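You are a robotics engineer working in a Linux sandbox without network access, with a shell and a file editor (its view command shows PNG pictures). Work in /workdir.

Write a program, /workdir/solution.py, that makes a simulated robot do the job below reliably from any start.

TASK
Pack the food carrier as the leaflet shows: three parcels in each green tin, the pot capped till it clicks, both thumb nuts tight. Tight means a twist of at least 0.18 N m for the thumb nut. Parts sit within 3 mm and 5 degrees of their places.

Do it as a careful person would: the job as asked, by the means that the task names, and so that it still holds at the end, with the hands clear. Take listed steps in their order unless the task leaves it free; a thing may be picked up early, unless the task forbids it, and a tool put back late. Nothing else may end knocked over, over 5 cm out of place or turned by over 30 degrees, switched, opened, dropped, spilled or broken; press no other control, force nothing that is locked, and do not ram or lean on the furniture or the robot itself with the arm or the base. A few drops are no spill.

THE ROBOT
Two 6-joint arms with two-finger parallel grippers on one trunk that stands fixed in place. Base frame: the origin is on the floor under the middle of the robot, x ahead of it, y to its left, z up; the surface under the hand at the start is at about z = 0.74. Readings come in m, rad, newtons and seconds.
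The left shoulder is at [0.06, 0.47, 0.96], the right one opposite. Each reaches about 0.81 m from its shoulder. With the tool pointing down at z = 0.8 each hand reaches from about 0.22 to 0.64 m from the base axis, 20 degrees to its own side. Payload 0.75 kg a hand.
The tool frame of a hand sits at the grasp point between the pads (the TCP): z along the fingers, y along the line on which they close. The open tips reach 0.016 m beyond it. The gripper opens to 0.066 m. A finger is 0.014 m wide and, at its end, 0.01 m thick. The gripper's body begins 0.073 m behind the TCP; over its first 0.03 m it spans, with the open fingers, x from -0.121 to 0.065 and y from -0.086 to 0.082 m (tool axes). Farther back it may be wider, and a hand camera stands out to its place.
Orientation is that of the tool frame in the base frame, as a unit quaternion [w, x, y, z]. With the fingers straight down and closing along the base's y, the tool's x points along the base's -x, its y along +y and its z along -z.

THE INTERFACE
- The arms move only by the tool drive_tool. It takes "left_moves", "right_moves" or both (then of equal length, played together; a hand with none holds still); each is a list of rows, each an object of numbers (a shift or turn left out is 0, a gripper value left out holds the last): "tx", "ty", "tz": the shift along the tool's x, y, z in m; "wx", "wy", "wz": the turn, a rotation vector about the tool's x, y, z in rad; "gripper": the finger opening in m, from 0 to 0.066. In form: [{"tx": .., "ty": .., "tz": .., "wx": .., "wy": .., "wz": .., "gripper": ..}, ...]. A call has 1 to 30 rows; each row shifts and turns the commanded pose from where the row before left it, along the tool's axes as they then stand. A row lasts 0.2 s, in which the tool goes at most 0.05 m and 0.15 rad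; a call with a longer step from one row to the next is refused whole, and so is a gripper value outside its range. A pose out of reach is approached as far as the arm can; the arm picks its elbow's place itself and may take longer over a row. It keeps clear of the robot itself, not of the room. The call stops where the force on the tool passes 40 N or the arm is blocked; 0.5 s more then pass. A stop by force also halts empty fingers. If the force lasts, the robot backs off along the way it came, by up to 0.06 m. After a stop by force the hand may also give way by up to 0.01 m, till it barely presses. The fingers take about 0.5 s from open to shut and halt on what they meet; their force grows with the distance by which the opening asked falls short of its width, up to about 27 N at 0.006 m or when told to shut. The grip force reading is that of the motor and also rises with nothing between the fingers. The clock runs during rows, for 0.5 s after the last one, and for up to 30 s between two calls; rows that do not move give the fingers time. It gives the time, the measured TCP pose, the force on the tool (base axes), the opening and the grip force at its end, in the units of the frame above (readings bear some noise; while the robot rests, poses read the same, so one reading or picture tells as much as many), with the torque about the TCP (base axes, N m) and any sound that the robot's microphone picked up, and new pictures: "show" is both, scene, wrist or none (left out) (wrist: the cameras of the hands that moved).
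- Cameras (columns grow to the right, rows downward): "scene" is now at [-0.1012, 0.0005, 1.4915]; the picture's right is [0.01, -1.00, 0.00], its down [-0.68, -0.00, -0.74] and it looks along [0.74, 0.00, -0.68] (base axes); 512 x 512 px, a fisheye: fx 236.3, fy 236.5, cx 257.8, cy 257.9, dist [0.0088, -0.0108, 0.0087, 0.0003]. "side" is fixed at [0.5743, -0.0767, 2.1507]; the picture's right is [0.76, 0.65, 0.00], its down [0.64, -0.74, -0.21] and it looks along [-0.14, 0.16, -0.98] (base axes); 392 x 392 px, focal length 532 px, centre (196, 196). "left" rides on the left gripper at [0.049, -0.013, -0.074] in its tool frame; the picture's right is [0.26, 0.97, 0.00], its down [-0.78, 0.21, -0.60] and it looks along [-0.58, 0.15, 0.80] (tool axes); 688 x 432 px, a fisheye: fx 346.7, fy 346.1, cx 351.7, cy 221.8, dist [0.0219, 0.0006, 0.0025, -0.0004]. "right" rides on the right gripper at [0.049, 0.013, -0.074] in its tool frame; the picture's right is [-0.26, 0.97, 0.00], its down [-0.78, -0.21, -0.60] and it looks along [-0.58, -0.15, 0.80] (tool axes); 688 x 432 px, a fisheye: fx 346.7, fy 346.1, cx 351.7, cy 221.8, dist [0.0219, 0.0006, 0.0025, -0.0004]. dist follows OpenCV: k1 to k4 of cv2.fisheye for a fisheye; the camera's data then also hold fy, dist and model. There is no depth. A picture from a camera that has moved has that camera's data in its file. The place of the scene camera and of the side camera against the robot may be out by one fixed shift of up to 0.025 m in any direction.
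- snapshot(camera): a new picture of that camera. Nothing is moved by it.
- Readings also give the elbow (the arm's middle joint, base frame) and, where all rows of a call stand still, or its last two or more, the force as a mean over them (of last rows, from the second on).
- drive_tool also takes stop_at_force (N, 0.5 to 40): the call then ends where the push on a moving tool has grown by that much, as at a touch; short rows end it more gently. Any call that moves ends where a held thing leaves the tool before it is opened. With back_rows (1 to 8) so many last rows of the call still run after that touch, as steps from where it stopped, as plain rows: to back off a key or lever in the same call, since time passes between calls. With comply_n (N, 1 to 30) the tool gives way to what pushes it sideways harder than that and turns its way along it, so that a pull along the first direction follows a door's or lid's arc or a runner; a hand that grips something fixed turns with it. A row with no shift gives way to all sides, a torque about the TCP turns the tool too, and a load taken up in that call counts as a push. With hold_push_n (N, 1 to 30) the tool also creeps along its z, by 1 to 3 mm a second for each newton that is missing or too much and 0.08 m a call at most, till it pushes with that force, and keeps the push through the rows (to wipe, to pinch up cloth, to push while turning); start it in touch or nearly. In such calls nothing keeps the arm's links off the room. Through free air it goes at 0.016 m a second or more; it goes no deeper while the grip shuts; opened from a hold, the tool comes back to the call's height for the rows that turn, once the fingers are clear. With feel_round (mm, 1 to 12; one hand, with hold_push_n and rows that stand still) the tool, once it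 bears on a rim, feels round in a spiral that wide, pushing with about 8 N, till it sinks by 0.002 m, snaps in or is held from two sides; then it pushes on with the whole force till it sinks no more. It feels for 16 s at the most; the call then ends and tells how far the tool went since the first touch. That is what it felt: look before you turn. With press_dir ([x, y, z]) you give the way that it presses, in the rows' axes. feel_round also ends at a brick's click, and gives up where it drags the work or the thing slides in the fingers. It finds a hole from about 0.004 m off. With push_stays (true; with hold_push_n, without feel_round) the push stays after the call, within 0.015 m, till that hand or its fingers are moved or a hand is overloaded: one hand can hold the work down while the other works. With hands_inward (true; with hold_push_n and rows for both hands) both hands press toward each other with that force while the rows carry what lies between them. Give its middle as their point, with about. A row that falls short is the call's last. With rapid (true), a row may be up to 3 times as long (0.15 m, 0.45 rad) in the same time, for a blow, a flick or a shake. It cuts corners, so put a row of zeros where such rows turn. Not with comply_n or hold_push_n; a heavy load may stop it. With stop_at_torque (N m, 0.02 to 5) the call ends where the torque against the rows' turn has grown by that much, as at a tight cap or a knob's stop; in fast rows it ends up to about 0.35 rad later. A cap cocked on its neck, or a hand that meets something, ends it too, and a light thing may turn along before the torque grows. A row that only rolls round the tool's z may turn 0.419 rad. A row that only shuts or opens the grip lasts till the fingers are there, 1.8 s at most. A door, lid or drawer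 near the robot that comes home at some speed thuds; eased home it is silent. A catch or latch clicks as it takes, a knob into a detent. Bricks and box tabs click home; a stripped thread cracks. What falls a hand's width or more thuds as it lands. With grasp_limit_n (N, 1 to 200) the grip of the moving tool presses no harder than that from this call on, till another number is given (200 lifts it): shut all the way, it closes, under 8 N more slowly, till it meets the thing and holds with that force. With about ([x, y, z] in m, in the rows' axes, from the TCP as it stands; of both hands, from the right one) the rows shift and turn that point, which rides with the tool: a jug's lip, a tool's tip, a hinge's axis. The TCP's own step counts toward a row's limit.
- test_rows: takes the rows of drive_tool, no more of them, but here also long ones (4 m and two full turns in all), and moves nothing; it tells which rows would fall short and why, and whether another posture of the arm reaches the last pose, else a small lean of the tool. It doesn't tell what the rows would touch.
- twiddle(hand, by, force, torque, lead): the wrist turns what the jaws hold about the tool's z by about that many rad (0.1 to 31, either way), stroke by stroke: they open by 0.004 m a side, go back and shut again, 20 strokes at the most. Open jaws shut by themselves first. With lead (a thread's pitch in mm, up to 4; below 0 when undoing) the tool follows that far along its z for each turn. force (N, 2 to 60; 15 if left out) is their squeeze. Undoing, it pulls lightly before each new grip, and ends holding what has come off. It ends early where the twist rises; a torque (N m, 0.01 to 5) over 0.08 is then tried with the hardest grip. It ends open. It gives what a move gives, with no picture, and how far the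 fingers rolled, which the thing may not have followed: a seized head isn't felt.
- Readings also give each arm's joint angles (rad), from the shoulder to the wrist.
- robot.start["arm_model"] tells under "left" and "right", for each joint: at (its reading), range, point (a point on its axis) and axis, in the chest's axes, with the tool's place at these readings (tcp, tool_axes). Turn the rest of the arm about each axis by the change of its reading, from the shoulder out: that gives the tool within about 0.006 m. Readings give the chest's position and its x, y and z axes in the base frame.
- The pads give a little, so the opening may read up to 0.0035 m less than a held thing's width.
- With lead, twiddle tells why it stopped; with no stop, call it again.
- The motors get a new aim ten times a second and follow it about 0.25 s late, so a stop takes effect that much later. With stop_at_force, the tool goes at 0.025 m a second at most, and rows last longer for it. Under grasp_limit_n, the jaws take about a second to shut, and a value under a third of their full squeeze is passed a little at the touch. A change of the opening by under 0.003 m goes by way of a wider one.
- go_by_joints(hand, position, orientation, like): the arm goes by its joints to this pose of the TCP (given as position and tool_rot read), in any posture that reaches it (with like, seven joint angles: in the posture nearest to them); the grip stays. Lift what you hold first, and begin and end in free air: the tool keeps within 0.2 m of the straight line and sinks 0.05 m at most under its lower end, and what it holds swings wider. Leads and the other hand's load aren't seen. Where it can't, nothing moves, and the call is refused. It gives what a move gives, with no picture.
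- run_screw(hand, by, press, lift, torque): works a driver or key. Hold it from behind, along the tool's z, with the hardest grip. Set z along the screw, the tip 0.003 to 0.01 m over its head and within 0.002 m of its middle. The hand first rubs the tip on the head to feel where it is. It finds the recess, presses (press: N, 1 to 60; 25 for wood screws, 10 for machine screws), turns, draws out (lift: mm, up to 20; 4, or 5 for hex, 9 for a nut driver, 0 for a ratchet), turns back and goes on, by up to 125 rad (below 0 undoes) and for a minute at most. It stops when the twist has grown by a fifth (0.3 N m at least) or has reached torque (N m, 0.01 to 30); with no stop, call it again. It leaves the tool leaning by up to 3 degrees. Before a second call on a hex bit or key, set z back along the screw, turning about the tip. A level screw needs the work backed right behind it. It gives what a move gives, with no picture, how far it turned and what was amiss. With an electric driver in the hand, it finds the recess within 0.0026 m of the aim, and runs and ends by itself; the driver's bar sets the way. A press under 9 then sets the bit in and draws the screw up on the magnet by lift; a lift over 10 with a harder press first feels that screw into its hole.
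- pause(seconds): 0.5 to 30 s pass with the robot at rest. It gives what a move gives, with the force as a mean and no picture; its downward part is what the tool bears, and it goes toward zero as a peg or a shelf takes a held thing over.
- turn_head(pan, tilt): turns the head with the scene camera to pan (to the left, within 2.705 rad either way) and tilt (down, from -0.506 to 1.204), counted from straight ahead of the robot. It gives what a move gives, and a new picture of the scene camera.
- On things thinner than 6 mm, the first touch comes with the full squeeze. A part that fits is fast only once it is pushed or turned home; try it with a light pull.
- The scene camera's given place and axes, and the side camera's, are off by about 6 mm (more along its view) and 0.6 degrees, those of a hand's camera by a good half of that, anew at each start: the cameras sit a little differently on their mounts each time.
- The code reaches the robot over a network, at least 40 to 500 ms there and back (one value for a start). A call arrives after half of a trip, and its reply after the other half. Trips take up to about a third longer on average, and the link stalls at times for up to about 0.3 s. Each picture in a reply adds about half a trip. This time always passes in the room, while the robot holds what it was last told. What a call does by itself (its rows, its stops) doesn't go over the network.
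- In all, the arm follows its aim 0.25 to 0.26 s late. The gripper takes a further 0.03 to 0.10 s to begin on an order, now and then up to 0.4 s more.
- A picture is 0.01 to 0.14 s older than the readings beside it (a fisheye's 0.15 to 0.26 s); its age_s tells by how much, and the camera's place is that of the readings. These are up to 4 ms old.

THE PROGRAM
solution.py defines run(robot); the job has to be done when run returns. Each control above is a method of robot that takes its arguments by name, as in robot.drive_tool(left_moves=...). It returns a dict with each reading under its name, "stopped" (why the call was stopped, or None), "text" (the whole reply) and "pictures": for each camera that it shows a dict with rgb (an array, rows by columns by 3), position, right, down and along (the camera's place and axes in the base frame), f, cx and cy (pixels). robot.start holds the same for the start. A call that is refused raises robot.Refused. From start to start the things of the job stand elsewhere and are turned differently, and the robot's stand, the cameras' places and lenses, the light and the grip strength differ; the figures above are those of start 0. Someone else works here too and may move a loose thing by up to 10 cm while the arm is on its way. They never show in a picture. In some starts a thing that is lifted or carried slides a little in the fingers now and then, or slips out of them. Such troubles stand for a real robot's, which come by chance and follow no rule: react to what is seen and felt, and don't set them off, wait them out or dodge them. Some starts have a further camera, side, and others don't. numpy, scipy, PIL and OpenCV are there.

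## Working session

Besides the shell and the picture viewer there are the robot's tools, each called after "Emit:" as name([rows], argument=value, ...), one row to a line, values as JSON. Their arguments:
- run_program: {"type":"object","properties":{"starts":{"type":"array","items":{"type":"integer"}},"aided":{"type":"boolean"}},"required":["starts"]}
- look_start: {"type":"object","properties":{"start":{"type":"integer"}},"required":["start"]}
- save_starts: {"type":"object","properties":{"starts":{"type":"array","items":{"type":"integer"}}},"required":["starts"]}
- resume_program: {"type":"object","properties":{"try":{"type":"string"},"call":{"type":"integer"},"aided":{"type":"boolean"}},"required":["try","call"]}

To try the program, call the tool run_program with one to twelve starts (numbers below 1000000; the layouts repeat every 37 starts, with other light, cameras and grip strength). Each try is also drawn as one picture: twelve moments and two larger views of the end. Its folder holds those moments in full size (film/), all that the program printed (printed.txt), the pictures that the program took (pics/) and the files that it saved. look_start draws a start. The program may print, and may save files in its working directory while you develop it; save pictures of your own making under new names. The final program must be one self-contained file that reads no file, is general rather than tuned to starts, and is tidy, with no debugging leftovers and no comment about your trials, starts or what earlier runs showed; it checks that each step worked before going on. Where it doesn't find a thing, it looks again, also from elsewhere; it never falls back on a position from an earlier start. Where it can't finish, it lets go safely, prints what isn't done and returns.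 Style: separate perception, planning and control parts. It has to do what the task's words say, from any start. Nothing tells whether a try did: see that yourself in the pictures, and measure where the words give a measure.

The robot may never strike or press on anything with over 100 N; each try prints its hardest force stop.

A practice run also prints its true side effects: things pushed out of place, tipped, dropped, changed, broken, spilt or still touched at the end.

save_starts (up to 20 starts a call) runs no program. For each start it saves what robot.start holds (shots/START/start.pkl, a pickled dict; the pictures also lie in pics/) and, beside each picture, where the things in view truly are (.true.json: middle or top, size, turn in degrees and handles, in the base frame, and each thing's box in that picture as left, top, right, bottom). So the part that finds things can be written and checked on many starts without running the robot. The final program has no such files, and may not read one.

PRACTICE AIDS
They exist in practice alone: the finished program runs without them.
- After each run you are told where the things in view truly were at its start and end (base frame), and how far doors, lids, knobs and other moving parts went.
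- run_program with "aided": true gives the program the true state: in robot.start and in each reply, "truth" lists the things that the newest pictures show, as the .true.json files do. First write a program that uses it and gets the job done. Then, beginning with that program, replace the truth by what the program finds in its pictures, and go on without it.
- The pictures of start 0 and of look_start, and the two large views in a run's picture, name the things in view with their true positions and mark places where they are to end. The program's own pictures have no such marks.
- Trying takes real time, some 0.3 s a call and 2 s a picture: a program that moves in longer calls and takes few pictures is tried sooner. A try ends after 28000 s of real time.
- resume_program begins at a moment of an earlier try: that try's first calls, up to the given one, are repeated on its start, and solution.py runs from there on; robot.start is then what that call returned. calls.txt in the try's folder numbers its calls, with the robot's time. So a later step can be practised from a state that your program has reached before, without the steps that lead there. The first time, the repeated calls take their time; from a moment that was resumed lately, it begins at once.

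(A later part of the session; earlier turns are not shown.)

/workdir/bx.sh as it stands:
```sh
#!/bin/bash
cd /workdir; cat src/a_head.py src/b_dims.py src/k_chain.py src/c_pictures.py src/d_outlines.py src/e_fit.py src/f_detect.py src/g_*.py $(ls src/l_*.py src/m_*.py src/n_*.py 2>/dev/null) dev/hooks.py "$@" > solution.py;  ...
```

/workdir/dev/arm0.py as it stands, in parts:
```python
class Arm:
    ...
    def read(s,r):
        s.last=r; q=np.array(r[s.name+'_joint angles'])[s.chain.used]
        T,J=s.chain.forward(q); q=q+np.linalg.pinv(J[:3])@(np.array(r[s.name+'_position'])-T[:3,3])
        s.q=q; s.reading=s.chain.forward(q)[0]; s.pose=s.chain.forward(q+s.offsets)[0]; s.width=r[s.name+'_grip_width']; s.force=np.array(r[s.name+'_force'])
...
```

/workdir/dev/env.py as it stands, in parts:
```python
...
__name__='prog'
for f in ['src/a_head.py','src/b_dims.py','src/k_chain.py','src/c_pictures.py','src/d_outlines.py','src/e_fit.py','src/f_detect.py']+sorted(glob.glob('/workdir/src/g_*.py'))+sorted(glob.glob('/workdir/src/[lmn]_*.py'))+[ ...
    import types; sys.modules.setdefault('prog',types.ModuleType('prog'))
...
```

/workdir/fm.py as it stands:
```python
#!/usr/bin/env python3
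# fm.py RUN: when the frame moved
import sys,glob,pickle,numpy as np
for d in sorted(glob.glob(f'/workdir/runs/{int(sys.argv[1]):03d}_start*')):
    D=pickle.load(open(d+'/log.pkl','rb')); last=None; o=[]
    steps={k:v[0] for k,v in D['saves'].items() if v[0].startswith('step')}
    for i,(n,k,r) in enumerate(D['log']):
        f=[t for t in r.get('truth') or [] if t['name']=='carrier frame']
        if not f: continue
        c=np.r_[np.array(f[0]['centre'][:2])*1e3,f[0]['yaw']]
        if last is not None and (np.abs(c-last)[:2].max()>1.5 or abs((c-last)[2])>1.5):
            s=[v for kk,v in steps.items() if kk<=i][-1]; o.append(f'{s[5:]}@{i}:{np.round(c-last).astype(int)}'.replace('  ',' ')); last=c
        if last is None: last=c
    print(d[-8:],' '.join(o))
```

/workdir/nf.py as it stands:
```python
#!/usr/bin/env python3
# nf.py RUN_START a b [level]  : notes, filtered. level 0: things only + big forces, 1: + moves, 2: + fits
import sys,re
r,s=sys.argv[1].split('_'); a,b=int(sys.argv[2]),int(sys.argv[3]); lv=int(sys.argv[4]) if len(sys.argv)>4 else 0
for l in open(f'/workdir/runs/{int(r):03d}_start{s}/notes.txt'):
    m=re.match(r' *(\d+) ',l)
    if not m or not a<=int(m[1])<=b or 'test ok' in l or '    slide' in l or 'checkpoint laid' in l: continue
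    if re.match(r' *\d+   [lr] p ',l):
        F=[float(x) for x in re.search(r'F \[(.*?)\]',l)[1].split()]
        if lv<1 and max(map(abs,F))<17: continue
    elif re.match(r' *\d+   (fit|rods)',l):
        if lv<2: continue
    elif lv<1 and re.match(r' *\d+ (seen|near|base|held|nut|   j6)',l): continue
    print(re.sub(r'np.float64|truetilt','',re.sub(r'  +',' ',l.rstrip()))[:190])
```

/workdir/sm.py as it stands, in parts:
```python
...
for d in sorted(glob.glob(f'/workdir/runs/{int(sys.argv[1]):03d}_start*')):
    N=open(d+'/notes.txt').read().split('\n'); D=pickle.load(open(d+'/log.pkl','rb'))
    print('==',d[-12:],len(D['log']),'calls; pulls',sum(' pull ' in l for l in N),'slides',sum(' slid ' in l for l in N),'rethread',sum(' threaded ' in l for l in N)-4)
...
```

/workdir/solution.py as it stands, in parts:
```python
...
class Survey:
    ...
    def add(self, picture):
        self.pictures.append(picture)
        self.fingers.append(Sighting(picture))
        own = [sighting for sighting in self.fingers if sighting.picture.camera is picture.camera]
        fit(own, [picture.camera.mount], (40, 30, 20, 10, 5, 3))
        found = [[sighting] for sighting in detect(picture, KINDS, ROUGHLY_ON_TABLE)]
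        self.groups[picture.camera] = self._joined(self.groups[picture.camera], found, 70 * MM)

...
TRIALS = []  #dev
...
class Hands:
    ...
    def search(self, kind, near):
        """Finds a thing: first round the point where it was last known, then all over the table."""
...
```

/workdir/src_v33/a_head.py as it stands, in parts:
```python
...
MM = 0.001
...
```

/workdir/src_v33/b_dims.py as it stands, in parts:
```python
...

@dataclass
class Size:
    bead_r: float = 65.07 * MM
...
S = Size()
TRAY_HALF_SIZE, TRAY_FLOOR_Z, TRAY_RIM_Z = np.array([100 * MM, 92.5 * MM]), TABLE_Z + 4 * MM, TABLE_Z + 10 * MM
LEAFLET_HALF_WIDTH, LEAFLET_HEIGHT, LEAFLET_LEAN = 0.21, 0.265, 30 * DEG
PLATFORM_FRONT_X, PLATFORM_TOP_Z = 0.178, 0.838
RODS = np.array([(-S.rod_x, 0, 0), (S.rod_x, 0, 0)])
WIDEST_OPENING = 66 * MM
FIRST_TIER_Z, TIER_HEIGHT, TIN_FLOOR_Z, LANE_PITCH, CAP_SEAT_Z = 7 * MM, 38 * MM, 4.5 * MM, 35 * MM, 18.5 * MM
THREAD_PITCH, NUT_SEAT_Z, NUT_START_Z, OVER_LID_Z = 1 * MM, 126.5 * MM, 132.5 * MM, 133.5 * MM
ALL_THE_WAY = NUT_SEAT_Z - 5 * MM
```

```bash
cd /workdir; for f in runs/02[456]_*/notes.txt runs/031_*/notes.txt; do grep -B4 -A14 "slipped out" $f | grep -E "^ *[0-9]+   [lr] p |slipped|found" | awk -v f=$f '/slipped/{print f, prev2; print "     ", prev; print "     ", $0; next} /found/{print "     ", $0; next} {prev2=prev; prev=$0}' | sed 's/runs.//; s/.notes.txt//; s/ e \[[^]]*\]//; s/ F \[[^]]*\]//; s/  */ /g; s/err.*truetilt/tt/' | cut -c1-110; done; grep -h -A3 "pot is not where" runs/026*/notes.txt | head -8 | cut -c1-150
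```

```text
024_start15 
 650 r p [360.5 -12.8 795.9] w 22.70 stopped in row 14 (right hand): the held thing left the tool; the command
 650 TROUBLE the pot has slipped out of the fingers
 657 found pot [360.2 -51.9 744. ] yaw -0.2 tilt 0.0 tt 0
024_start9 136 l p [ 295.6 -110.2 771.3] w 27.00 
 137 l p [ 296.3 -112.1 794.3] w 11.00 stopped in row 5 (left hand): the held thing left the tool; the command
 137 TROUBLE the parcel has slipped out of the fingers
 147 found parcel [ 288.2 -108.9 744.2] yaw 91.7 tilt 0.0 tt 0
025_start23 230 l p [351.9 18.9 765.2] w 28.20 
 231 l p [352.4 18.2 803.3] w 1.20 stopped in row 7 (left hand): the held thing left the tool; the commanded p
 231 TROUBLE the parcel has slipped out of the fingers
 238 found parcel [341.4 21.5 744.2] yaw 55.9 tilt 0.0 tt 0
026_start112 
 65 l p [338.7 493.3 929.7] w 0.00 stopped in row 8 (left hand): the held thing left the tool; the commanded p
 65 TROUBLE the green tin has slipped out of the fingers
 72 found green tin [320.6 504.9 740.2] yaw 78.7 tilt 0.1 tt 0
026_start112 179 l p [226.9 74.5 766.7] w 28.90 
 180 l p [227.3 74.6 799.9] w 0.00 stopped in row 7 (left hand): the held thing left the tool; the commanded p
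 180 TROUBLE the parcel has slipped out of the fingers
 187 found parcel [220.6 80.2 744.1] yaw 95.9 tilt 0.0 tt 0
026_start115 134 l p [453.8 -21.3 770.3] w 27.60 
 135 l p [454.5 -21.8 789.5] w 4.40 stopped in row 5 (left hand): the held thing left the tool; the commanded 
 135 TROUBLE the parcel has slipped out of the fingers
 142 found parcel [466.3 -21.1 743.7] yaw 91.2 tilt 0.1 tt 0
026_start115 144 l p [ 327.7 501.9 1027.3] w 65.80 
 653 r p [535.2 -85.1 801.4] w 0.60 stopped in row 12 (right hand): the held thing left the tool; the commande
 653 TROUBLE the thumb nut has slipped out of the fingers
 660 found thumb nut [ 584.4 -106.9 740. ] yaw -31.0 tilt 0.0 tt 0
026_start115 802 r p [ 443.4 -334.8 761.6] w 25.30 
 803 r p [ 443.6 -334.7 799.3] w 0.00 stopped in row 7 (right hand): the held thing left the tool; the command
 803 TROUBLE the thumb nut has slipped out of the fingers
026_start122 598 r p [ 354.5 -245.4 766.7] w 46.50 
 599 r p [ 354.6 -244.9 801.8] w 10.90 stopped in row 7 (right hand): the held thing left the tool; the comman
 599 TROUBLE the pot has slipped out of the fingers
 606 found pot [ 349. -247.6 739.9] yaw -1.5 tilt 0.0 tt 0
031_start243 
 222 l p [490.1 431.8 912.5] w 0.00 stopped in row 10 (left hand): the held thing left the tool; the commanded
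 222 TROUBLE the green tin has slipped out of the fingers
 229 found green tin [502.1 489.9 740.6] yaw 86.1 tilt 0.1 tt 0
031_start246 143 r p [350.2 -55.2 768.3] w 28.10 
 144 r p [349.9 -53.9 788.8] w 10.10 stopped in row 5 (right hand): the held thing left the tool; the commande
 144 TROUBLE the parcel has slipped out of the fingers
 151 found parcel [361.9 -61.1 743.9] yaw 85.2 tilt 0.0 tt 0
031_start252 61 l p [365.1 521.7 769.3] w 3.20 
 62 l p [365.6 522.2 804.1] w 0.00 
 62 TROUBLE the green tin has slipped out of the fingers
 69 found green tin [304.6 522.1 740.3] yaw 93.6 tilt 0.1 tt 0
630 TROUBLE the pot is not where it was
631   l p [376.4 -16.4 814.8] e [-0.1  0.2 -0.4  0.1  0.   0. ] F [-1.9  2.8  4.2] w 65.60 
632   l p [377.  -17.5 864.9] e [ 0.7 -1.1  0.1  0.2  0.   0.1] F [ 0.9 -1.4 -6.1] w 65.60 
633 test ok
--
642 TROUBLE the pot is not where it was
643   l p [376.9 -25.5 827.9] e [-0.   0.1 -0.7  0.   0.   0. ] F [-0.2  1.1  3.4] w 65.60 
644   l p [377.5 -25.7 878. ] e [ 0.7 -0.2  0.   0.1 -0.   0. ] F [ 2.  -2.4 -7. ] w 65.60 
```

```bash
cd /workdir; grep -l "pot is not where" runs/026*/notes.txt; f=$(grep -l "pot is not where" runs/026*/notes.txt | head -1); ./nf.py 26_${f//[^0-9]/ } 2>/dev/null | head -0; s=$(echo $f | sed 's/.*start\([0-9]*\).*/\1/'); ./nf.py 26_$s 606 645 2 | grep -v "^[0-9]* [lr] p" | cut -c1-140 | head -24
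```

```text
runs/026_start122/notes.txt
606 fit pot [-0.7 0.3 -0.1 -0. -0. -0. ] support 0.97 0.97
606 found pot [ 349. -247.6 739.9] yaw -1.5 tilt 0.0 err [ 2. -6.6 -0.1] yaw -1.5  0
608 plan pot right relay 3.98 tilt 5.00 grip [ 1.2 -2.1 27.2] goal [372. -24. 740.]
611 fit pot [-1.1 0.2 0. 0. 0. -0. ] support 0.88 0.88
611 seen pot [ 347.9 -247.4 740. ] yaw -1.5 tilt 0.0 err [ 0.9 -6.4 -0. ] yaw -1.5  0
613 fit pot [-0.2 -0.3 0.2 0. 0. 0. ] support 0.85 0.85
613 near pot [ 347.7 -247.7 740.2] yaw -1.5 tilt 0.0 err [ 0.7 -6.7 0.2] yaw -1.5  0
617 fit pot [-1.7 -0.8 0.5 0.3 -0.5 0. ] support 0.42 0.78
617 fit pot [-2.8 -1.1 0.6 0.2 0. 0.3] support 0.53 0.89
617 fit pot [-2.7 -1. 0.5 0.8 -0.1 0.6] support 0.53 0.89
617 fit pot [-2.8 -1. 0.7 0.4 0.2 0.5] support 0.53 0.89
617 held pot [ 347.1 -248. 775.8] yaw -1.1 tilt 0.2 err [ 0.1 -6. 0.8] yaw -1.1  0
620 fit pot [-0. 0.2 -0. -0. 0. -0. ] support 0.30 0.95
620 fit pot [ 0. 0.2 -0.1 -0. 0. -0. ] support 0.30 0.95
620 fit pot [-0.1 0.5 1.2 2. -0.8 -0.1] support 0.30 0.58
620 fit pot [-1.5 0.9 4.6 6.1 0.1 -0. ] support 0.30 0.46
620 held pot [371.6 -26.1 753.4] yaw 118.6 tilt 1.0 err [ 3.6 -6.8 0.4] yaw 1.6  2
627 plan pot left direct 0.56 tilt 10.00 grip [-1.4 0. 27.4] goal [343. 163.1 829.4]
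630 fit pot [ 2.9 -1.1 0.1 -0. -0. 5.9] support 0.30 0.30
630 TROUBLE the pot is not where it was
637 fit pot [ 0.3 -0.2 0. 0. 0. 0. ] support 0.82 0.82
637 found pot [376.1 -22.6 740. ] yaw 0.0 tilt 0.0 err [ 6.1 -7.6 -4. ] yaw 63.0  0
639 plan pot left direct 0.60 tilt 10.00 grip [ 0.7 -1.2 27.4] goal [343. 163.1 829.4]
642 fit pot [-0.5 0.4 0.1 -0. -0. -5.6] support 0.15 0.15
```

```bash
cd /workdir; python3 - <<'E'
s=open('src/b_dims.py').read()
a=s.index('@dataclass\nclass Size'); b=s.index('TRAY_HALF_SIZE, TRAY_FLOOR_Z')
s=s[:a]+'''class S:
    """The sizes of the parts as a camera sees their edges: _r is a radius, _t half a thickness, _z a height over the foot."""

    # The frame: a round plate with two tabs, on which the rods stand.
    plate_r, plate_z, tab_x, tab_y = 69.64 * MM, 5.39 * MM, 91.65 * MM, 11.63 * MM
    rod_x, rod_z, tip_r = 79.04 * MM, 137.8 * MM, 1.96 * MM
    # A tin: its rolled rim, its two ears and the ribs on its floor.
    bead_r, bead_z, bead_t = 65.07 * MM, 35.58 * MM, 1.49 * MM
    ear_r, hole_r, ear_z = 9.44 * MM, 4.57 * MM, 29.32 * MM
    rib_y, rib_half, rib_z = 17.36 * MM, 1.83 * MM, 10.12 * MM
    # The lid and its handle.
    lid_bead_r, lid_bead_z, lid_bead_t = 65.41 * MM, 3.1 * MM, 0.93 * MM
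    lid_ear_z, lid_top_z, handle_r, handle_z = 2.78 * MM, 12 * MM, 5.73 * MM, 34.54 * MM
    # A thumb nut: a disc on a hub.
    nut_r, nut_foot, nut_z = 13.12 * MM, 2.92 * MM, 13.66 * MM
    hub_r, hub_foot, bore_r = 6.7 * MM, -1.5 * MM, 3.77 * MM
    # The pot and its cap.
    pot_r, pot_z, mouth_r = 24.49 * MM, 24.44 * MM, 22.69 * MM
    cap_r, cap_foot, cap_z = 27.33 * MM, -0.51 * MM, 8.01 * MM
    # A parcel: half its length and width, its height, how much thinner its ends are and how round its edges.
    parcel_x, parcel_y, parcel_z, parcel_slope, parcel_round = 31.62 * MM, 14.28 * MM, 14.99 * MM, 5.56 * MM, 3.73 * MM


'''+s[b:]
s=s.replace('''RODS = np.array''','''RODS = np.array''').replace('''THREAD_PITCH, NUT_SEAT_Z, NUT_START_Z, OVER_LID_Z = 1 * MM, 126.5 * MM, 132.5 * MM, 133.5 * MM
''','''THREAD_PITCH = 1 * MM
# Heights over the frame's foot: a nut on the lid, a nut on the first thread, and the lowest that the fingertips may go there.
NUT_SEAT_Z, NUT_START_Z, OVER_LID_Z = 126.5 * MM, 132.5 * MM, 133.5 * MM
''')
open('src/b_dims.py','w').write(s)
E
cat > final.py <<'E'
#!/usr/bin/env python3
# builds the final solution.py and lists names that are never used
import glob,re,ast,collections
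files=['src/a_head.py','src/b_dims.py','src/k_chain.py','src/c_pictures.py','src/d_outlines.py','src/e_fit.py','src/f_detect.py']+sorted(glob.glob('src/g_*.py'))+sorted(glob.glob('src/[lmn]_*.py'))
s=''.join(l for f in files for l in open(f) if not l.rstrip().endswith('#dev'))
s=re.sub(r'\n{4,}','\n\n\n',s).rstrip()+'\n'
assert not re.search(r'\bnote|checkpoint|TRIALS|#dev|truth|open\(',s)
t=ast.parse(s); used=collections.Counter(); defined=set()
for n in ast.walk(t):
    if isinstance(n,ast.Name): (defined.add(n.id) if isinstance(n.ctx,ast.Store) else used.update([n.id]))
    if isinstance(n,ast.Attribute): (defined.add(n.attr) if isinstance(n.ctx,ast.Store) else used.update([n.attr]))
    if isinstance(n,(ast.FunctionDef,ast.ClassDef)): defined.add(n.name)
    if isinstance(n,ast.alias): defined.add(n.asname or n.name)
    if isinstance(n,ast.FunctionDef):
        loads={m.id for m in ast.walk(n) if isinstance(m,ast.Name) and isinstance(m.ctx,ast.Load)}
        for x in {a.arg for a in n.args.args}|{m.id for m in ast.walk(n) if isinstance(m,ast.Name) and isinstance(m.ctx,ast.Store)}:
            if x not in loads and x not in('_','self'): print('unused in',n.name,x)
print('never used:',sorted(d for d in defined if not used[d]))
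open('solution.py','w').write(s); print(s.count('\n'),'lines; longest',max(map(len,s.split('\n'))), 'over 150:',sum(len(l)>150 for l in s.split('\n')))
E
chmod +x final.py; ./final.py; python3 -c "
import solution"; ./bx.sh
```

```text
unused in frame_outline eye
unused in pot_outline eye
unused in is_golden bright
unused in is_red bright
never used: ['_', 'limits', 'run']
2564 lines; longest 158 over 150: 5
```

```bash
cd /workdir; sed -i "/self.limits = /d" src/k_chain.py; ./final.py >/dev/null; awk 'length>150 {print FILENAME": "FNR": "$0}' src/*.py | grep -v '#dev$'; ./bx.sh
```

```text
src/e_fit.py: 141:             links += [(self.thing, np.eye(6)), (picture.wobble, at_tool), (chain.offsets, at_tool @ jacobian), (chain.base, seen_from(chain.shoulder))]
src/l_plan.py: 162:                 found += [Transfer(totals[k], name, grips[chosen[k % len(chosen)]], rests[k // len(chosen)], True) for k in np.argsort(totals)[:240:24]]
src/l_room.py: 87:     rail = [slab(-73, -24, 24, -84, 84), *(slab(z, side * x, side * x, -84, 84) for z, x in ((-79, 28), (-86, 31), (-93, 34), (-98, 38)) for side in (-1, 1))]
src/n_job.py: 95:             hands.arm.follow([shifted(seated @ grip, shift + UP * (touch + 2 * MM - 9 * MM * share)) for share, shift in zip(shares, circling)], pace=0.05)
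src/n_job.py: 236:                 ('the yellow tin', do(self.stack, SAUCE_TIN)), ('the pot', self.seat_pot), ('the cap', self.cap_pot), ('the lid', do(self.stack, LID)),
```

Emit:
run_program(starts=[296,298,300,301,302,303,304,306,308,309,310,323], aided=true)

```text
start 296: the simulator could not run this start; take another

start 298: the program ran to its end; ended at 2172 s after 1041 calls; force stops 0; side effects: none; picture: runs/034_start298/film.png
truly, at the start (base frame, m): carrier frame middle [0.384, 0.146, 0.809], turned -94.0 degrees; ribbed tin middle [0.396, 0.463, 0.759], turned -92.0 degrees; steamed leaf parcel middle [0.339, -0.023, 0.753], turned -87.0 degrees; steamed leaf parcel middle [0.323, -0.237, 0.749], turned -67.0 degrees; steamed leaf parcel middle [0.408, -0.025, 0.753], turned -17.0 degrees; ribbed tin middle [0.607, 0.484, 0.759], turned 110.0 degrees; steamed leaf parcel middle [0.339, -0.117, 0.753], turned -93.0 degrees; steamed leaf parcel middle [0.395, -0.098, 0.753], turned -74.0 degrees; steamed leaf parcel middle [0.666, -0.172, 0.749], turned -49.0 degrees; sauce tin middle [0.559, 0.183, 0.759], turned 86.0 degrees; chilli paste pot middle [0.504, -0.348, 0.753], turned 112.0 degrees; carrier lid middle [0.586, -0.025, 0.762], turned -90.0 degrees; pot cap middle [0.423, -0.245, 0.745], turned -64.0 degrees; thumb nut middle [0.569, -0.177, 0.748], turned -85.0 degrees; thumb nut middle [0.339, -0.362, 0.748], turned -35.0 degrees; parcel tray middle [0.399, -0.07, 0.745], turned -90.0 degrees
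truly, at the end (base frame, m): carrier frame middle [0.38, 0.148, 0.809], turned -97.0 degrees; ribbed tin middle [0.38, 0.149, 0.766], turned 83.0 degrees; steamed leaf parcel middle [0.346, 0.153, 0.76], turned -97.0 degrees; steamed leaf parcel middle [0.413, 0.143, 0.798], turned -97.0 degrees; steamed leaf parcel middle [0.379, 0.149, 0.76], turned -96.0 degrees; ribbed tin middle [0.38, 0.147, 0.804], turned 83.0 degrees; steamed leaf parcel middle [0.379, 0.146, 0.798], turned -97.0 degrees; steamed leaf parcel middle [0.414, 0.145, 0.76], turned -98.0 degrees; steamed leaf parcel middle [0.347, 0.152, 0.798], turned 84.0 degrees; sauce tin middle [0.38, 0.148, 0.842], turned 83.0 degrees; chilli paste pot middle [0.381, 0.148, 0.84], turned 19.0 degrees; carrier lid middle [0.38, 0.147, 0.883], turned 83.0 degrees; thumb nut middle [0.371, 0.069, 0.874], turned 122.0 degrees; thumb nut middle [0.39, 0.226, 0.874], turned 128.0 degrees; press cradle middle [0.4, -0.49, 0.748], turned -90.0 degrees; flower stamp middle [0.344, 0.695, 0.748], turned -90.0 degrees
The carrier is packed: the cap has clicked and both thumb nuts are tight.

start 300: the program ran to its end; ended at 1960 s after 1001 calls; force stops 0; side effects: none; picture: runs/034_start300/film.png
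truly, at the start (base frame, m): carrier frame middle [0.396, 0.203, 0.809], turned -98.0 degrees; ribbed tin middle [0.358, 0.432, 0.759], turned -94.0 degrees; steamed leaf parcel middle [0.346, -0.09, 0.753], turned 94.0 degrees; steamed leaf parcel middle [0.399, -0.023, 0.753], turned -94.0 degrees; steamed leaf parcel middle [0.459, -0.023, 0.753], turned -88.0 degrees; ribbed tin middle [0.551, 0.465, 0.759], turned -6.0 degrees; steamed leaf parcel middle [0.536, -0.182, 0.749], turned -102.0 degrees; steamed leaf parcel middle [0.457, -0.238, 0.749], turned -79.0 degrees; steamed leaf parcel middle [0.348, -0.354, 0.749], turned 71.0 degrees; sauce tin middle [0.564, 0.195, 0.759], turned -90.0 degrees; chilli paste pot middle [0.328, -0.216, 0.753], turned -95.0 degrees; carrier lid middle [0.586, -0.025, 0.762], turned -90.0 degrees; pot cap middle [0.664, -0.28, 0.745], turned 171.0 degrees; thumb nut middle [0.607, -0.208, 0.748], turned -89.0 degrees; thumb nut middle [0.447, -0.338, 0.748], turned 70.0 degrees; parcel tray middle [0.399, -0.07, 0.745], turned -90.0 degrees
truly, at the end (base frame, m): carrier frame middle [0.393, 0.206, 0.809], turned -100.0 degrees; ribbed tin middle [0.394, 0.206, 0.766], turned 80.0 degrees; steamed leaf parcel middle [0.428, 0.199, 0.76], turned 81.0 degrees; steamed leaf parcel middle [0.393, 0.206, 0.76], turned -100.0 degrees; steamed leaf parcel middle [0.359, 0.212, 0.76], turned -100.0 degrees; ribbed tin middle [0.392, 0.207, 0.804], turned -100.0 degrees; steamed leaf parcel middle [0.392, 0.205, 0.798], turned -99.0 degrees; steamed leaf parcel middle [0.426, 0.2, 0.798], turned 80.0 degrees; steamed leaf parcel middle [0.359, 0.211, 0.798], turned -100.0 degrees; sauce tin middle [0.393, 0.207, 0.842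], turned 80.0 degrees; chilli paste pot middle [0.393, 0.206, 0.84], turned 19.0 degrees; carrier lid middle [0.394, 0.207, 0.883], turned -100.0 degrees; pot cap middle [0.393, 0.206, 0.851], turned 54.0 degrees; thumb nut middle [0.38, 0.129, 0.874], turned -80.0 degrees; thumb nut middle [0.406, 0.284, 0.874], turned -153.0 degrees; press cradle middle [0.4, -0.49, 0.748], turned -90.0 degrees
The carrier is packed: the cap has clicked and both thumb nuts are tight.

start 301: the program did not end by itself; ended at 1513 s after 801 calls; force stops 0; side effects: none; picture: runs/034_start301/film.png
truly, at the start (base frame, m): carrier frame middle [0.327, 0.251, 0.809], turned -80.0 degrees; ribbed tin middle [0.347, 0.475, 0.759], turned -81.0 degrees; steamed leaf parcel middle [0.501, -0.113, 0.749], turned -26.0 degrees; steamed leaf parcel middle [0.35, -0.276, 0.749], turned 42.0 degrees; steamed leaf parcel middle [0.375, 0.015, 0.753], turned 174.0 degrees; ribbed tin middle [0.59, 0.52, 0.759], turned -73.0 degrees; steamed leaf parcel middle [0.396, -0.071, 0.753], turned 58.0 degrees; steamed leaf parcel middle [0.433, -0.309, 0.749], turned -47.0 degrees; steamed leaf parcel middle [0.573, -0.284, 0.749], turned -13.0 degrees; sauce tin middle [0.507, 0.237, 0.759], turned -85.0 degrees; chilli paste pot middle [0.436, -0.195, 0.753], turned 17.0 degrees; carrier lid middle [0.536, 0.025, 0.762], turned -90.0 degrees; pot cap middle [0.311, -0.181, 0.745], turned 169.0 degrees; thumb nut middle [0.651, -0.089, 0.748], turned -89.0 degrees; thumb nut middle [0.435, 0.114, 0.748], turned 6.0 degrees; parcel tray middle [0.349, -0.02, 0.745], turned -90.0 degrees
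truly, at the end (base frame, m): carrier frame middle [0.325, 0.249, 0.809], turned -80.0 degrees; ribbed tin middle [0.324, 0.248, 0.766], turned -80.0 degrees; steamed leaf parcel middle [0.291, 0.242, 0.76], turned -78.0 degrees; steamed leaf parcel middle [0.323, 0.249, 0.798], turned -79.0 degrees; steamed leaf parcel middle [0.324, 0.248, 0.76], turned 101.0 degrees; ribbed tin middle [0.324, 0.249, 0.804], turned -80.0 degrees; steamed leaf parcel middle [0.358, 0.254, 0.76], turned -79.0 degrees; steamed leaf parcel middle [0.358, 0.257, 0.798], turned -80.0 degrees; steamed leaf parcel middle [0.291, 0.243, 0.798], turned 100.0 degrees; sauce tin middle [0.325, 0.248, 0.842], turned -80.0 degrees; chilli paste pot middle [0.324, 0.248, 0.84], turned -1.0 degrees; carrier lid middle [0.325, 0.248, 0.883], turned 100.0 degrees; pot cap middle [0.324, 0.248, 0.851], turned -139.0 degrees; thumb nut middle [0.311, 0.327, 0.879], turned -72.0 degrees; thumb nut middle [0.339, 0.171, 0.876], turned 165.0 degrees; press cradle middle [0.35, -0.44, 0.748], turned -90.0 degrees

start 302: the simulator could not run this start; take another

start 303: the program ran to its end; ended at 2060 s after 961 calls; force stops 0; side effects: none; picture: runs/034_start303/film.png
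truly, at the start (base frame, m): carrier frame middle [0.281, 0.345, 0.809], turned -101.0 degrees; ribbed tin middle [0.26, 0.565, 0.759], turned -83.0 degrees; steamed leaf parcel middle [0.313, -0.009, 0.753], turned -75.0 degrees; steamed leaf parcel middle [0.305, 0.197, 0.749], turned 155.0 degrees; steamed leaf parcel middle [0.328, 0.108, 0.753], turned 57.0 degrees; ribbed tin middle [0.479, 0.598, 0.759], turned 168.0 degrees; steamed leaf parcel middle [0.243, -0.008, 0.753], turned -88.0 degrees; steamed leaf parcel middle [0.371, -0.01, 0.753], turned 84.0 degrees; steamed leaf parcel middle [0.537, -0.012, 0.749], turned 150.0 degrees; sauce tin middle [0.469, 0.395, 0.759], turned -89.0 degrees; chilli paste pot middle [0.471, -0.179, 0.753], turned -87.0 degrees; carrier lid middle [0.486, 0.125, 0.762], turned -90.0 degrees; pot cap middle [0.309, -0.198, 0.745], turned -85.0 degrees; thumb nut middle [0.465, -0.11, 0.748], turned -156.0 degrees; thumb nut middle [0.561, -0.104, 0.748], turned 171.0 degrees; press spindle middle [0.454, -0.475, 0.773], turned -90.0 degrees
truly, at the end (base frame, m): carrier frame middle [0.274, 0.344, 0.809], turned -102.0 degrees; ribbed tin middle [0.274, 0.344, 0.766], turned -102.0 degrees; steamed leaf parcel middle [0.24, 0.351, 0.76], turned -103.0 degrees; steamed leaf parcel middle [0.272, 0.345, 0.76], turned -103.0 degrees; steamed leaf parcel middle [0.307, 0.336, 0.76], turned -101.0 degrees; ribbed tin middle [0.275, 0.344, 0.804], turned -102.0 degrees; steamed leaf parcel middle [0.308, 0.336, 0.798], turned -102.0 degrees; steamed leaf parcel middle [0.276, 0.344, 0.798], turned -102.0 degrees; steamed leaf parcel middle [0.241, 0.352, 0.798], turned -103.0 degrees; sauce tin middle [0.275, 0.344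, 0.842], turned 78.0 degrees; chilli paste pot middle [0.275, 0.344, 0.84], turned -98.0 degrees; carrier lid middle [0.274, 0.345, 0.883], turned 78.0 degrees; pot cap middle [0.275, 0.344, 0.851], turned -148.0 degrees; thumb nut middle [0.257, 0.267, 0.874], turned 167.0 degrees; thumb nut middle [0.291, 0.421, 0.874], turned -112.0 degrees; press cradle middle [0.3, -0.34, 0.748], turned -90.0 degrees
The carrier is packed: the cap has clicked and both thumb nuts are tight.

start 304: the program ran to its end; ended at 1849 s after 965 calls; force stops 0; side effects: none; picture: runs/034_start304/film.png
truly, at the start (base frame, m): carrier frame middle [0.395, 0.206, 0.809], turned -92.0 degrees; ribbed tin middle [0.387, 0.433, 0.759], turned -87.0 degrees; steamed leaf parcel middle [0.335, 0.041, 0.753], turned -87.0 degrees; steamed leaf parcel middle [0.448, -0.057, 0.753], turned 100.0 degrees; steamed leaf parcel middle [0.445, 0.031, 0.753], turned 107.0 degrees; ribbed tin middle [0.578, 0.513, 0.759], turned -117.0 degrees; steamed leaf parcel middle [0.391, -0.177, 0.749], turned -103.0 degrees; steamed leaf parcel middle [0.57, -0.142, 0.749], turned 84.0 degrees; steamed leaf parcel middle [0.375, -0.277, 0.749], turned 99.0 degrees; sauce tin middle [0.572, 0.238, 0.759], turned -89.0 degrees; chilli paste pot middle [0.483, -0.182, 0.753], turned -55.0 degrees; carrier lid middle [0.579, 0.038, 0.762], turned -86.0 degrees; pot cap middle [0.693, -0.261, 0.745], turned 155.0 degrees; thumb nut middle [0.332, -0.169, 0.748], turned 76.0 degrees; thumb nut middle [0.468, -0.299, 0.748], turned -49.0 degrees; parcel tray middle [0.395, -0.006, 0.745], turned -90.0 degrees
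truly, at the end (base frame, m): carrier frame middle [0.394, 0.206, 0.809], turned -92.0 degrees; ribbed tin middle [0.394, 0.206, 0.766], turned 88.0 degrees; steamed leaf parcel middle [0.394, 0.205, 0.76], turned -92.0 degrees; steamed leaf parcel middle [0.429, 0.204, 0.76], turned -92.0 degrees; steamed leaf parcel middle [0.36, 0.206, 0.76], turned 89.0 degrees; ribbed tin middle [0.393, 0.206, 0.804], turned -92.0 degrees; steamed leaf parcel middle [0.393, 0.206, 0.798], turned 88.0 degrees; steamed leaf parcel middle [0.427, 0.206, 0.798], turned 88.0 degrees; steamed leaf parcel middle [0.358, 0.208, 0.798], turned 89.0 degrees; sauce tin middle [0.394, 0.207, 0.842], turned 88.0 degrees; chilli paste pot middle [0.394, 0.207, 0.84], turned -42.0 degrees; carrier lid middle [0.394, 0.207, 0.883], turned -92.0 degrees; pot cap middle [0.394, 0.207, 0.851], turned 156.0 degrees; thumb nut middle [0.391, 0.127, 0.874], turned -44.0 degrees; thumb nut middle [0.396, 0.285, 0.874], turned 35.0 degrees; press cradle middle [0.4, -0.44, 0.748], turned -90.0 degrees
The carrier is packed: the cap has clicked and both thumb nuts are tight.

start 306: the simulator could not run this start; take another

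start 308: the simulator could not run this start; take another

start 309: the program ran to its end; ended at 1898 s after 919 calls; force stops 0; side effects: none; picture: runs/034_start309/film.png
truly, at the start (base frame, m): carrier frame middle [0.323, 0.262, 0.809], turned -83.0 degrees; ribbed tin middle [0.327, 0.547, 0.759], turned -93.0 degrees; steamed leaf parcel middle [0.349, 0.08, 0.753], turned 46.0 degrees; steamed leaf parcel middle [0.331, -0.153, 0.749], turned -110.0 degrees; steamed leaf parcel middle [0.641, -0.19, 0.749], turned -62.0 degrees; ribbed tin middle [0.562, 0.557, 0.759], turned 164.0 degrees; steamed leaf parcel middle [0.285, -0.012, 0.753], turned -94.0 degrees; steamed leaf parcel middle [0.345, -0.013, 0.753], turned -87.0 degrees; steamed leaf parcel middle [0.404, -0.015, 0.753], turned -93.0 degrees; sauce tin middle [0.504, 0.303, 0.759], turned -93.0 degrees; chilli paste pot middle [0.31, -0.257, 0.753], turned 36.0 degrees; carrier lid middle [0.536, 0.075, 0.762], turned -90.0 degrees; pot cap middle [0.505, -0.165, 0.745], turned -9.0 degrees; thumb nut middle [0.535, -0.063, 0.748], turned 129.0 degrees; thumb nut middle [0.436, -0.105, 0.748], turned -70.0 degrees; parcel tray middle [0.346, 0.034, 0.745], turned -91.0 degrees
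truly, at the end (base frame, m): carrier frame middle [0.32, 0.265, 0.809], turned -85.0 degrees; ribbed tin middle [0.319, 0.264, 0.766], turned -85.0 degrees; steamed leaf parcel middle [0.319, 0.263, 0.76], turned 94.0 degrees; steamed leaf parcel middle [0.353, 0.268, 0.798], turned 95.0 degrees; steamed leaf parcel middle [0.284, 0.262, 0.798], turned -85.0 degrees; ribbed tin middle [0.319, 0.265, 0.804], turned 95.0 degrees; steamed leaf parcel middle [0.285, 0.263, 0.76], turned 95.0 degrees; steamed leaf parcel middle [0.354, 0.27, 0.76], turned -85.0 degrees; steamed leaf parcel middle [0.319, 0.265, 0.798], turned -84.0 degrees; sauce tin middle [0.319, 0.265, 0.842], turned -85.0 degrees; chilli paste pot middle [0.319, 0.264, 0.84], turned 70.0 degrees; carrier lid middle [0.32, 0.264, 0.883], turned 95.0 degrees; pot cap middle [0.319, 0.264, 0.851], turned -83.0 degrees; thumb nut middle [0.312, 0.343, 0.874], turned 19.0 degrees; thumb nut middle [0.327, 0.186, 0.874], turned -1.0 degrees; press cradle middle [0.35, -0.39, 0.748], turned -90.0 degrees
The carrier is packed: the cap has clicked and both thumb nuts are tight.

start 310: the program ran to its end; ended at 1857 s after 893 calls; force stops 0; side effects: none; picture: runs/034_start310/film.png
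truly, at the start (base frame, m): carrier frame middle [0.298, 0.308, 0.809], turned -83.0 degrees; ribbed tin middle [0.282, 0.559, 0.759], turned -97.0 degrees; steamed leaf parcel middle [0.248, 0.081, 0.753], turned -88.0 degrees; steamed leaf parcel middle [0.36, -0.018, 0.753], turned 162.0 degrees; steamed leaf parcel middle [0.368, 0.08, 0.753], turned -89.0 degrees; ribbed tin middle [0.459, 0.551, 0.759], turned -102.0 degrees; steamed leaf parcel middle [0.276, -0.023, 0.753], turned 136.0 degrees; steamed leaf parcel middle [0.512, -0.072, 0.749], turned -150.0 degrees; steamed leaf parcel middle [0.527, -0.188, 0.749], turned -165.0 degrees; sauce tin middle [0.464, 0.295, 0.759], turned -90.0 degrees; chilli paste pot middle [0.256, -0.266, 0.753], turned -75.0 degrees; carrier lid middle [0.486, 0.075, 0.762], turned -90.0 degrees; pot cap middle [0.422, -0.178, 0.745], turned -119.0 degrees; thumb nut middle [0.317, -0.107, 0.748], turned 129.0 degrees; thumb nut middle [0.421, -0.097, 0.748], turned 10.0 degrees; parcel tray middle [0.308, 0.034, 0.745], turned -91.0 degrees
truly, at the end (base frame, m): carrier frame middle [0.296, 0.308, 0.809], turned -85.0 degrees; ribbed tin middle [0.296, 0.308, 0.766], turned -85.0 degrees; steamed leaf parcel middle [0.296, 0.308, 0.798], turned -85.0 degrees; steamed leaf parcel middle [0.26, 0.306, 0.76], turned -85.0 degrees; steamed leaf parcel middle [0.296, 0.307, 0.76], turned -85.0 degrees; ribbed tin middle [0.296, 0.309, 0.804], turned -85.0 degrees; steamed leaf parcel middle [0.331, 0.309, 0.76], turned 93.0 degrees; steamed leaf parcel middle [0.33, 0.31, 0.798], turned -85.0 degrees; steamed leaf parcel middle [0.262, 0.305, 0.798], turned 95.0 degrees; sauce tin middle [0.296, 0.309, 0.842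], turned 95.0 degrees; chilli paste pot middle [0.297, 0.309, 0.84], turned -143.0 degrees; carrier lid middle [0.297, 0.308, 0.883], turned 95.0 degrees; pot cap middle [0.297, 0.309, 0.851], turned 82.0 degrees; thumb nut middle [0.303, 0.23, 0.874], turned -140.0 degrees; thumb nut middle [0.29, 0.387, 0.874], turned 159.0 degrees; press cradle middle [0.3, -0.39, 0.748], turned -90.0 degrees
The carrier is packed: the cap has clicked and both thumb nuts are tight.

start 323: the program ran to its end; ended at 1886 s after 1003 calls; force stops 0; side effects: none; picture: runs/034_start323/film.png
truly, at the start (base frame, m): carrier frame middle [0.387, 0.209, 0.809], turned -82.0 degrees; ribbed tin middle [0.376, 0.455, 0.759], turned -92.0 degrees; steamed leaf parcel middle [0.32, -0.01, 0.753], turned -83.0 degrees; steamed leaf parcel middle [0.379, -0.006, 0.753], turned -90.0 degrees; steamed leaf parcel middle [0.439, -0.003, 0.753], turned -84.0 degrees; ribbed tin middle [0.596, 0.465, 0.759], turned 132.0 degrees; steamed leaf parcel middle [0.362, -0.106, 0.753], turned 177.0 degrees; steamed leaf parcel middle [0.447, -0.111, 0.753], turned 102.0 degrees; steamed leaf parcel middle [0.531, -0.317, 0.749], turned -85.0 degrees; sauce tin middle [0.561, 0.211, 0.759], turned -87.0 degrees; chilli paste pot middle [0.317, -0.226, 0.753], turned -71.0 degrees; carrier lid middle [0.571, -0.023, 0.762], turned -89.0 degrees; pot cap middle [0.412, -0.215, 0.745], turned -119.0 degrees; thumb nut middle [0.494, -0.249, 0.748], turned 86.0 degrees; thumb nut middle [0.639, -0.253, 0.748], turned -18.0 degrees; parcel tray middle [0.382, -0.053, 0.745], turned -86.0 degrees
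truly, at the end (base frame, m): carrier frame middle [0.374, 0.215, 0.809], turned -88.0 degrees; ribbed tin middle [0.374, 0.215, 0.766], turned 92.0 degrees; steamed leaf parcel middle [0.408, 0.219, 0.76], turned -88.0 degrees; steamed leaf parcel middle [0.373, 0.215, 0.76], turned -88.0 degrees; steamed leaf parcel middle [0.339, 0.216, 0.76], turned -89.0 degrees; ribbed tin middle [0.373, 0.215, 0.804], turned 92.0 degrees; steamed leaf parcel middle [0.372, 0.215, 0.798], turned -88.0 degrees; steamed leaf parcel middle [0.406, 0.217, 0.798], turned 92.0 degrees; steamed leaf parcel middle [0.339, 0.215, 0.798], turned -88.0 degrees; sauce tin middle [0.374, 0.216, 0.842], turned 92.0 degrees; chilli paste pot middle [0.375, 0.217, 0.84], turned 75.0 degrees; carrier lid middle [0.374, 0.216, 0.883], turned -88.0 degrees; pot cap middle [0.375, 0.217, 0.851], turned -106.0 degrees; thumb nut middle [0.377, 0.136, 0.874], turned -79.0 degrees; thumb nut middle [0.37, 0.294, 0.874], turned 170.0 degrees; press cradle middle [0.4, -0.49, 0.748], turned -90.0 degrees
Stopped, since the thumb nut is not where it was. Not done: tightening the second nut.
```

```bash
cd /workdir; free -m; df -h . /tmp | cat; ls runs | grep 034; for s in 296 301 302; do echo == $s; ls -la runs/034_start$s 2>/dev/null | head -14; cat runs/034_start$s/printed.txt 2>/dev/null | tail -5; done; tail -3 runs/034_start301/calls.txt | cut -c1-200; du -sh runs
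```

```text
               total        used        free      shared  buff/cache   available
Mem:            3987         270        3812          13          58        3717
Swap:              0           0           0
Filesystem      Size  Used Avail Use% Mounted on
/dev/vda        252G  6.4G   75G   8% /
/dev/vda        252G  6.4G   75G   8% /
034_start296
034_start298
034_start300
034_start301
034_start302
034_start303
034_start304
034_start306
034_start308
034_start309
034_start310
034_start323
== 296
total 212
drwxr-xr-x   4 agent agent   4096 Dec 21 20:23 .
drwxr-xr-x 127 agent agent   4096 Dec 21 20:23 ..
drwxr-xr-x   2 agent agent  53248 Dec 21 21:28 .link
drwxr-xr-x   2 agent agent  16384 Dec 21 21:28 pics
-rw-r--r--   1 agent agent      0 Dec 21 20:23 printed.txt
-rw-r--r--   1 agent agent 132854 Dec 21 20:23 solution.py
== 301
total 1156
drwxr-xr-x   4 agent agent    4096 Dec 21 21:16 .
drwxr-xr-x 127 agent agent    4096 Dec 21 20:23 ..
-rw-r--r--   1 agent agent   18067 Jan  1  1970 calls.txt
drwxr-xr-x   2 agent agent    4096 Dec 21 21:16 film
-rw-r--r--   1 agent agent 1002993 Jan  1  1970 film.png
drwxr-xr-x   2 agent agent   12288 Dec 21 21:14 pics
-rw-r--r--   1 agent agent       0 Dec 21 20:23 printed.txt
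-rw-r--r--   1 agent agent  132854 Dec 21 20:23 solution.py
== 302
total 208
drwxr-xr-x   4 agent agent   4096 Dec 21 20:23 .
drwxr-xr-x 127 agent agent   4096 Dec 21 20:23 ..
drwxr-xr-x   2 agent agent  53248 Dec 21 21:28 .link
drwxr-xr-x   2 agent agent  12288 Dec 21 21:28 pics
-rw-r--r--   1 agent agent      0 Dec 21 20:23 printed.txt
-rw-r--r--   1 agent agent 132854 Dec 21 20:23 solution.py
799 1508.7 s drive_tool
800 1512.3 s drive_tool
801 1512.6 s snapshot
4.8G	runs
```

```bash
cd /workdir; sed -i "s|    N=open(d+'/notes.txt')|    if not glob.glob(d+'/log.pkl'): print('==',d[-12:],'no log'); continue\n    N=open(d+'/notes.txt')|" sm.py; sed -i "s|    D=pickle.load(open(d+'/log.pkl','rb')); last|    if not glob.glob(d+'/log.pkl'): continue\n    D=pickle.load(open(d+'/log.pkl','rb')); last|" fm.py; ./sm.py 34; ./fm.py 34
```

```text
== 034_start296 no log
== 034_start298 1042 calls; pulls 1 slides 1 rethread 0
    290 TROUBLE the parcel has slipped out of the fingers
    801 TROUBLE the thumb nut has slipped out of the fingers
    frame moved 4mm -3deg; 0.8 1.0 0.8 1.8 1.4 1.9
== 034_start300 1002 calls; pulls 0 slides 0 rethread 0
    531 TROUBLE something is in the way of the right hand
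    625 TROUBLE something is in the way of the left hand
    frame moved 4mm -2deg; 1.0 1.0 0.5 2.0 1.0 2.5
== 034_start301 no log
== 034_start302 no log
== 034_start303 962 calls; pulls 0 slides 0 rethread 2
     94 TROUBLE the parcel is not where it was
    346 TROUBLE the yellow tin has slipped out of the fingers
    603 TROUBLE the thumb nut has slipped out of the fingers
    frame moved 7mm -1deg; 0.4 2.2 1.4 1.4 1.0 0.8
== 034_start304 966 calls; pulls 0 slides 0 rethread 1
     70 TROUBLE the green tin has slipped out of the fingers
    frame moved 1mm 0deg; 1.0 0.8 1.6 0.0 1.6 0.8
== 034_start306 no log
== 034_start308 no log
== 034_start309 920 calls; pulls 1 slides 1 rethread 0
    244 TROUBLE the parcel is not where it was
    frame moved 4mm -2deg; 1.0 2.2 3.0 0.9 0.1 0.0
== 034_start310 894 calls; pulls 0 slides 1 rethread 0
    frame moved 2mm -2deg; 1.5 1.0 2.1 1.0 2.2 1.3
== 034_start323 1004 calls; pulls 0 slides 0 rethread 0
    921 TROUBLE the left arm stopped in row 14 (left hand): the held thing left the tool; the commanded pose is now the measured one
    934 TROUBLE the thumb nut is not where it was
    947 TROUBLE the thumb nut is not where it was
    960 TROUBLE the thumb nut is not where it was
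    973 TROUBLE the thumb nut is not where it was
    986 TROUBLE the thumb nut is not where it was
    999 TROUBLE the thumb nut is not where it was
    frame moved 14mm -6deg; 2.9 1.0 2.2 1.0 2.1 1.6
start298 15@906:[-2 1 0] 16@991:[-2 1 -3]
start300 13@753:[-1 -1 -2] 15@826:[ 1 1 -2] 15@840:[-1 2 1] 17@981:[-2 1 1]
start303 13@689:[-1 0 -2] 13@693:[-1 -1 2] 15@788:[-2 -1 -1] 15@825:[0 2 1] 16@881:[-2 -1 0]
start304 15@853:[-1 2 1] 16@881:[ 0 -2 -1]
start309 4@194:[-2 0 -1] 13@686:[ 0 -2 0] 15@746:[ 1 2 -2] 15@780:[-1 2 1]
start310 3@161:[ 2 1 -1] 13@664:[-2 -2 -1] 15@769:[-1 2 0]
start323 13@669:[-2 -1 0] 13@697:[-1 -1 -2] 15@793:[-1 2 1] 16@855:[-1 0 2] 17@908:[-2 1 1] 17@921:[-6 5 -8]
```

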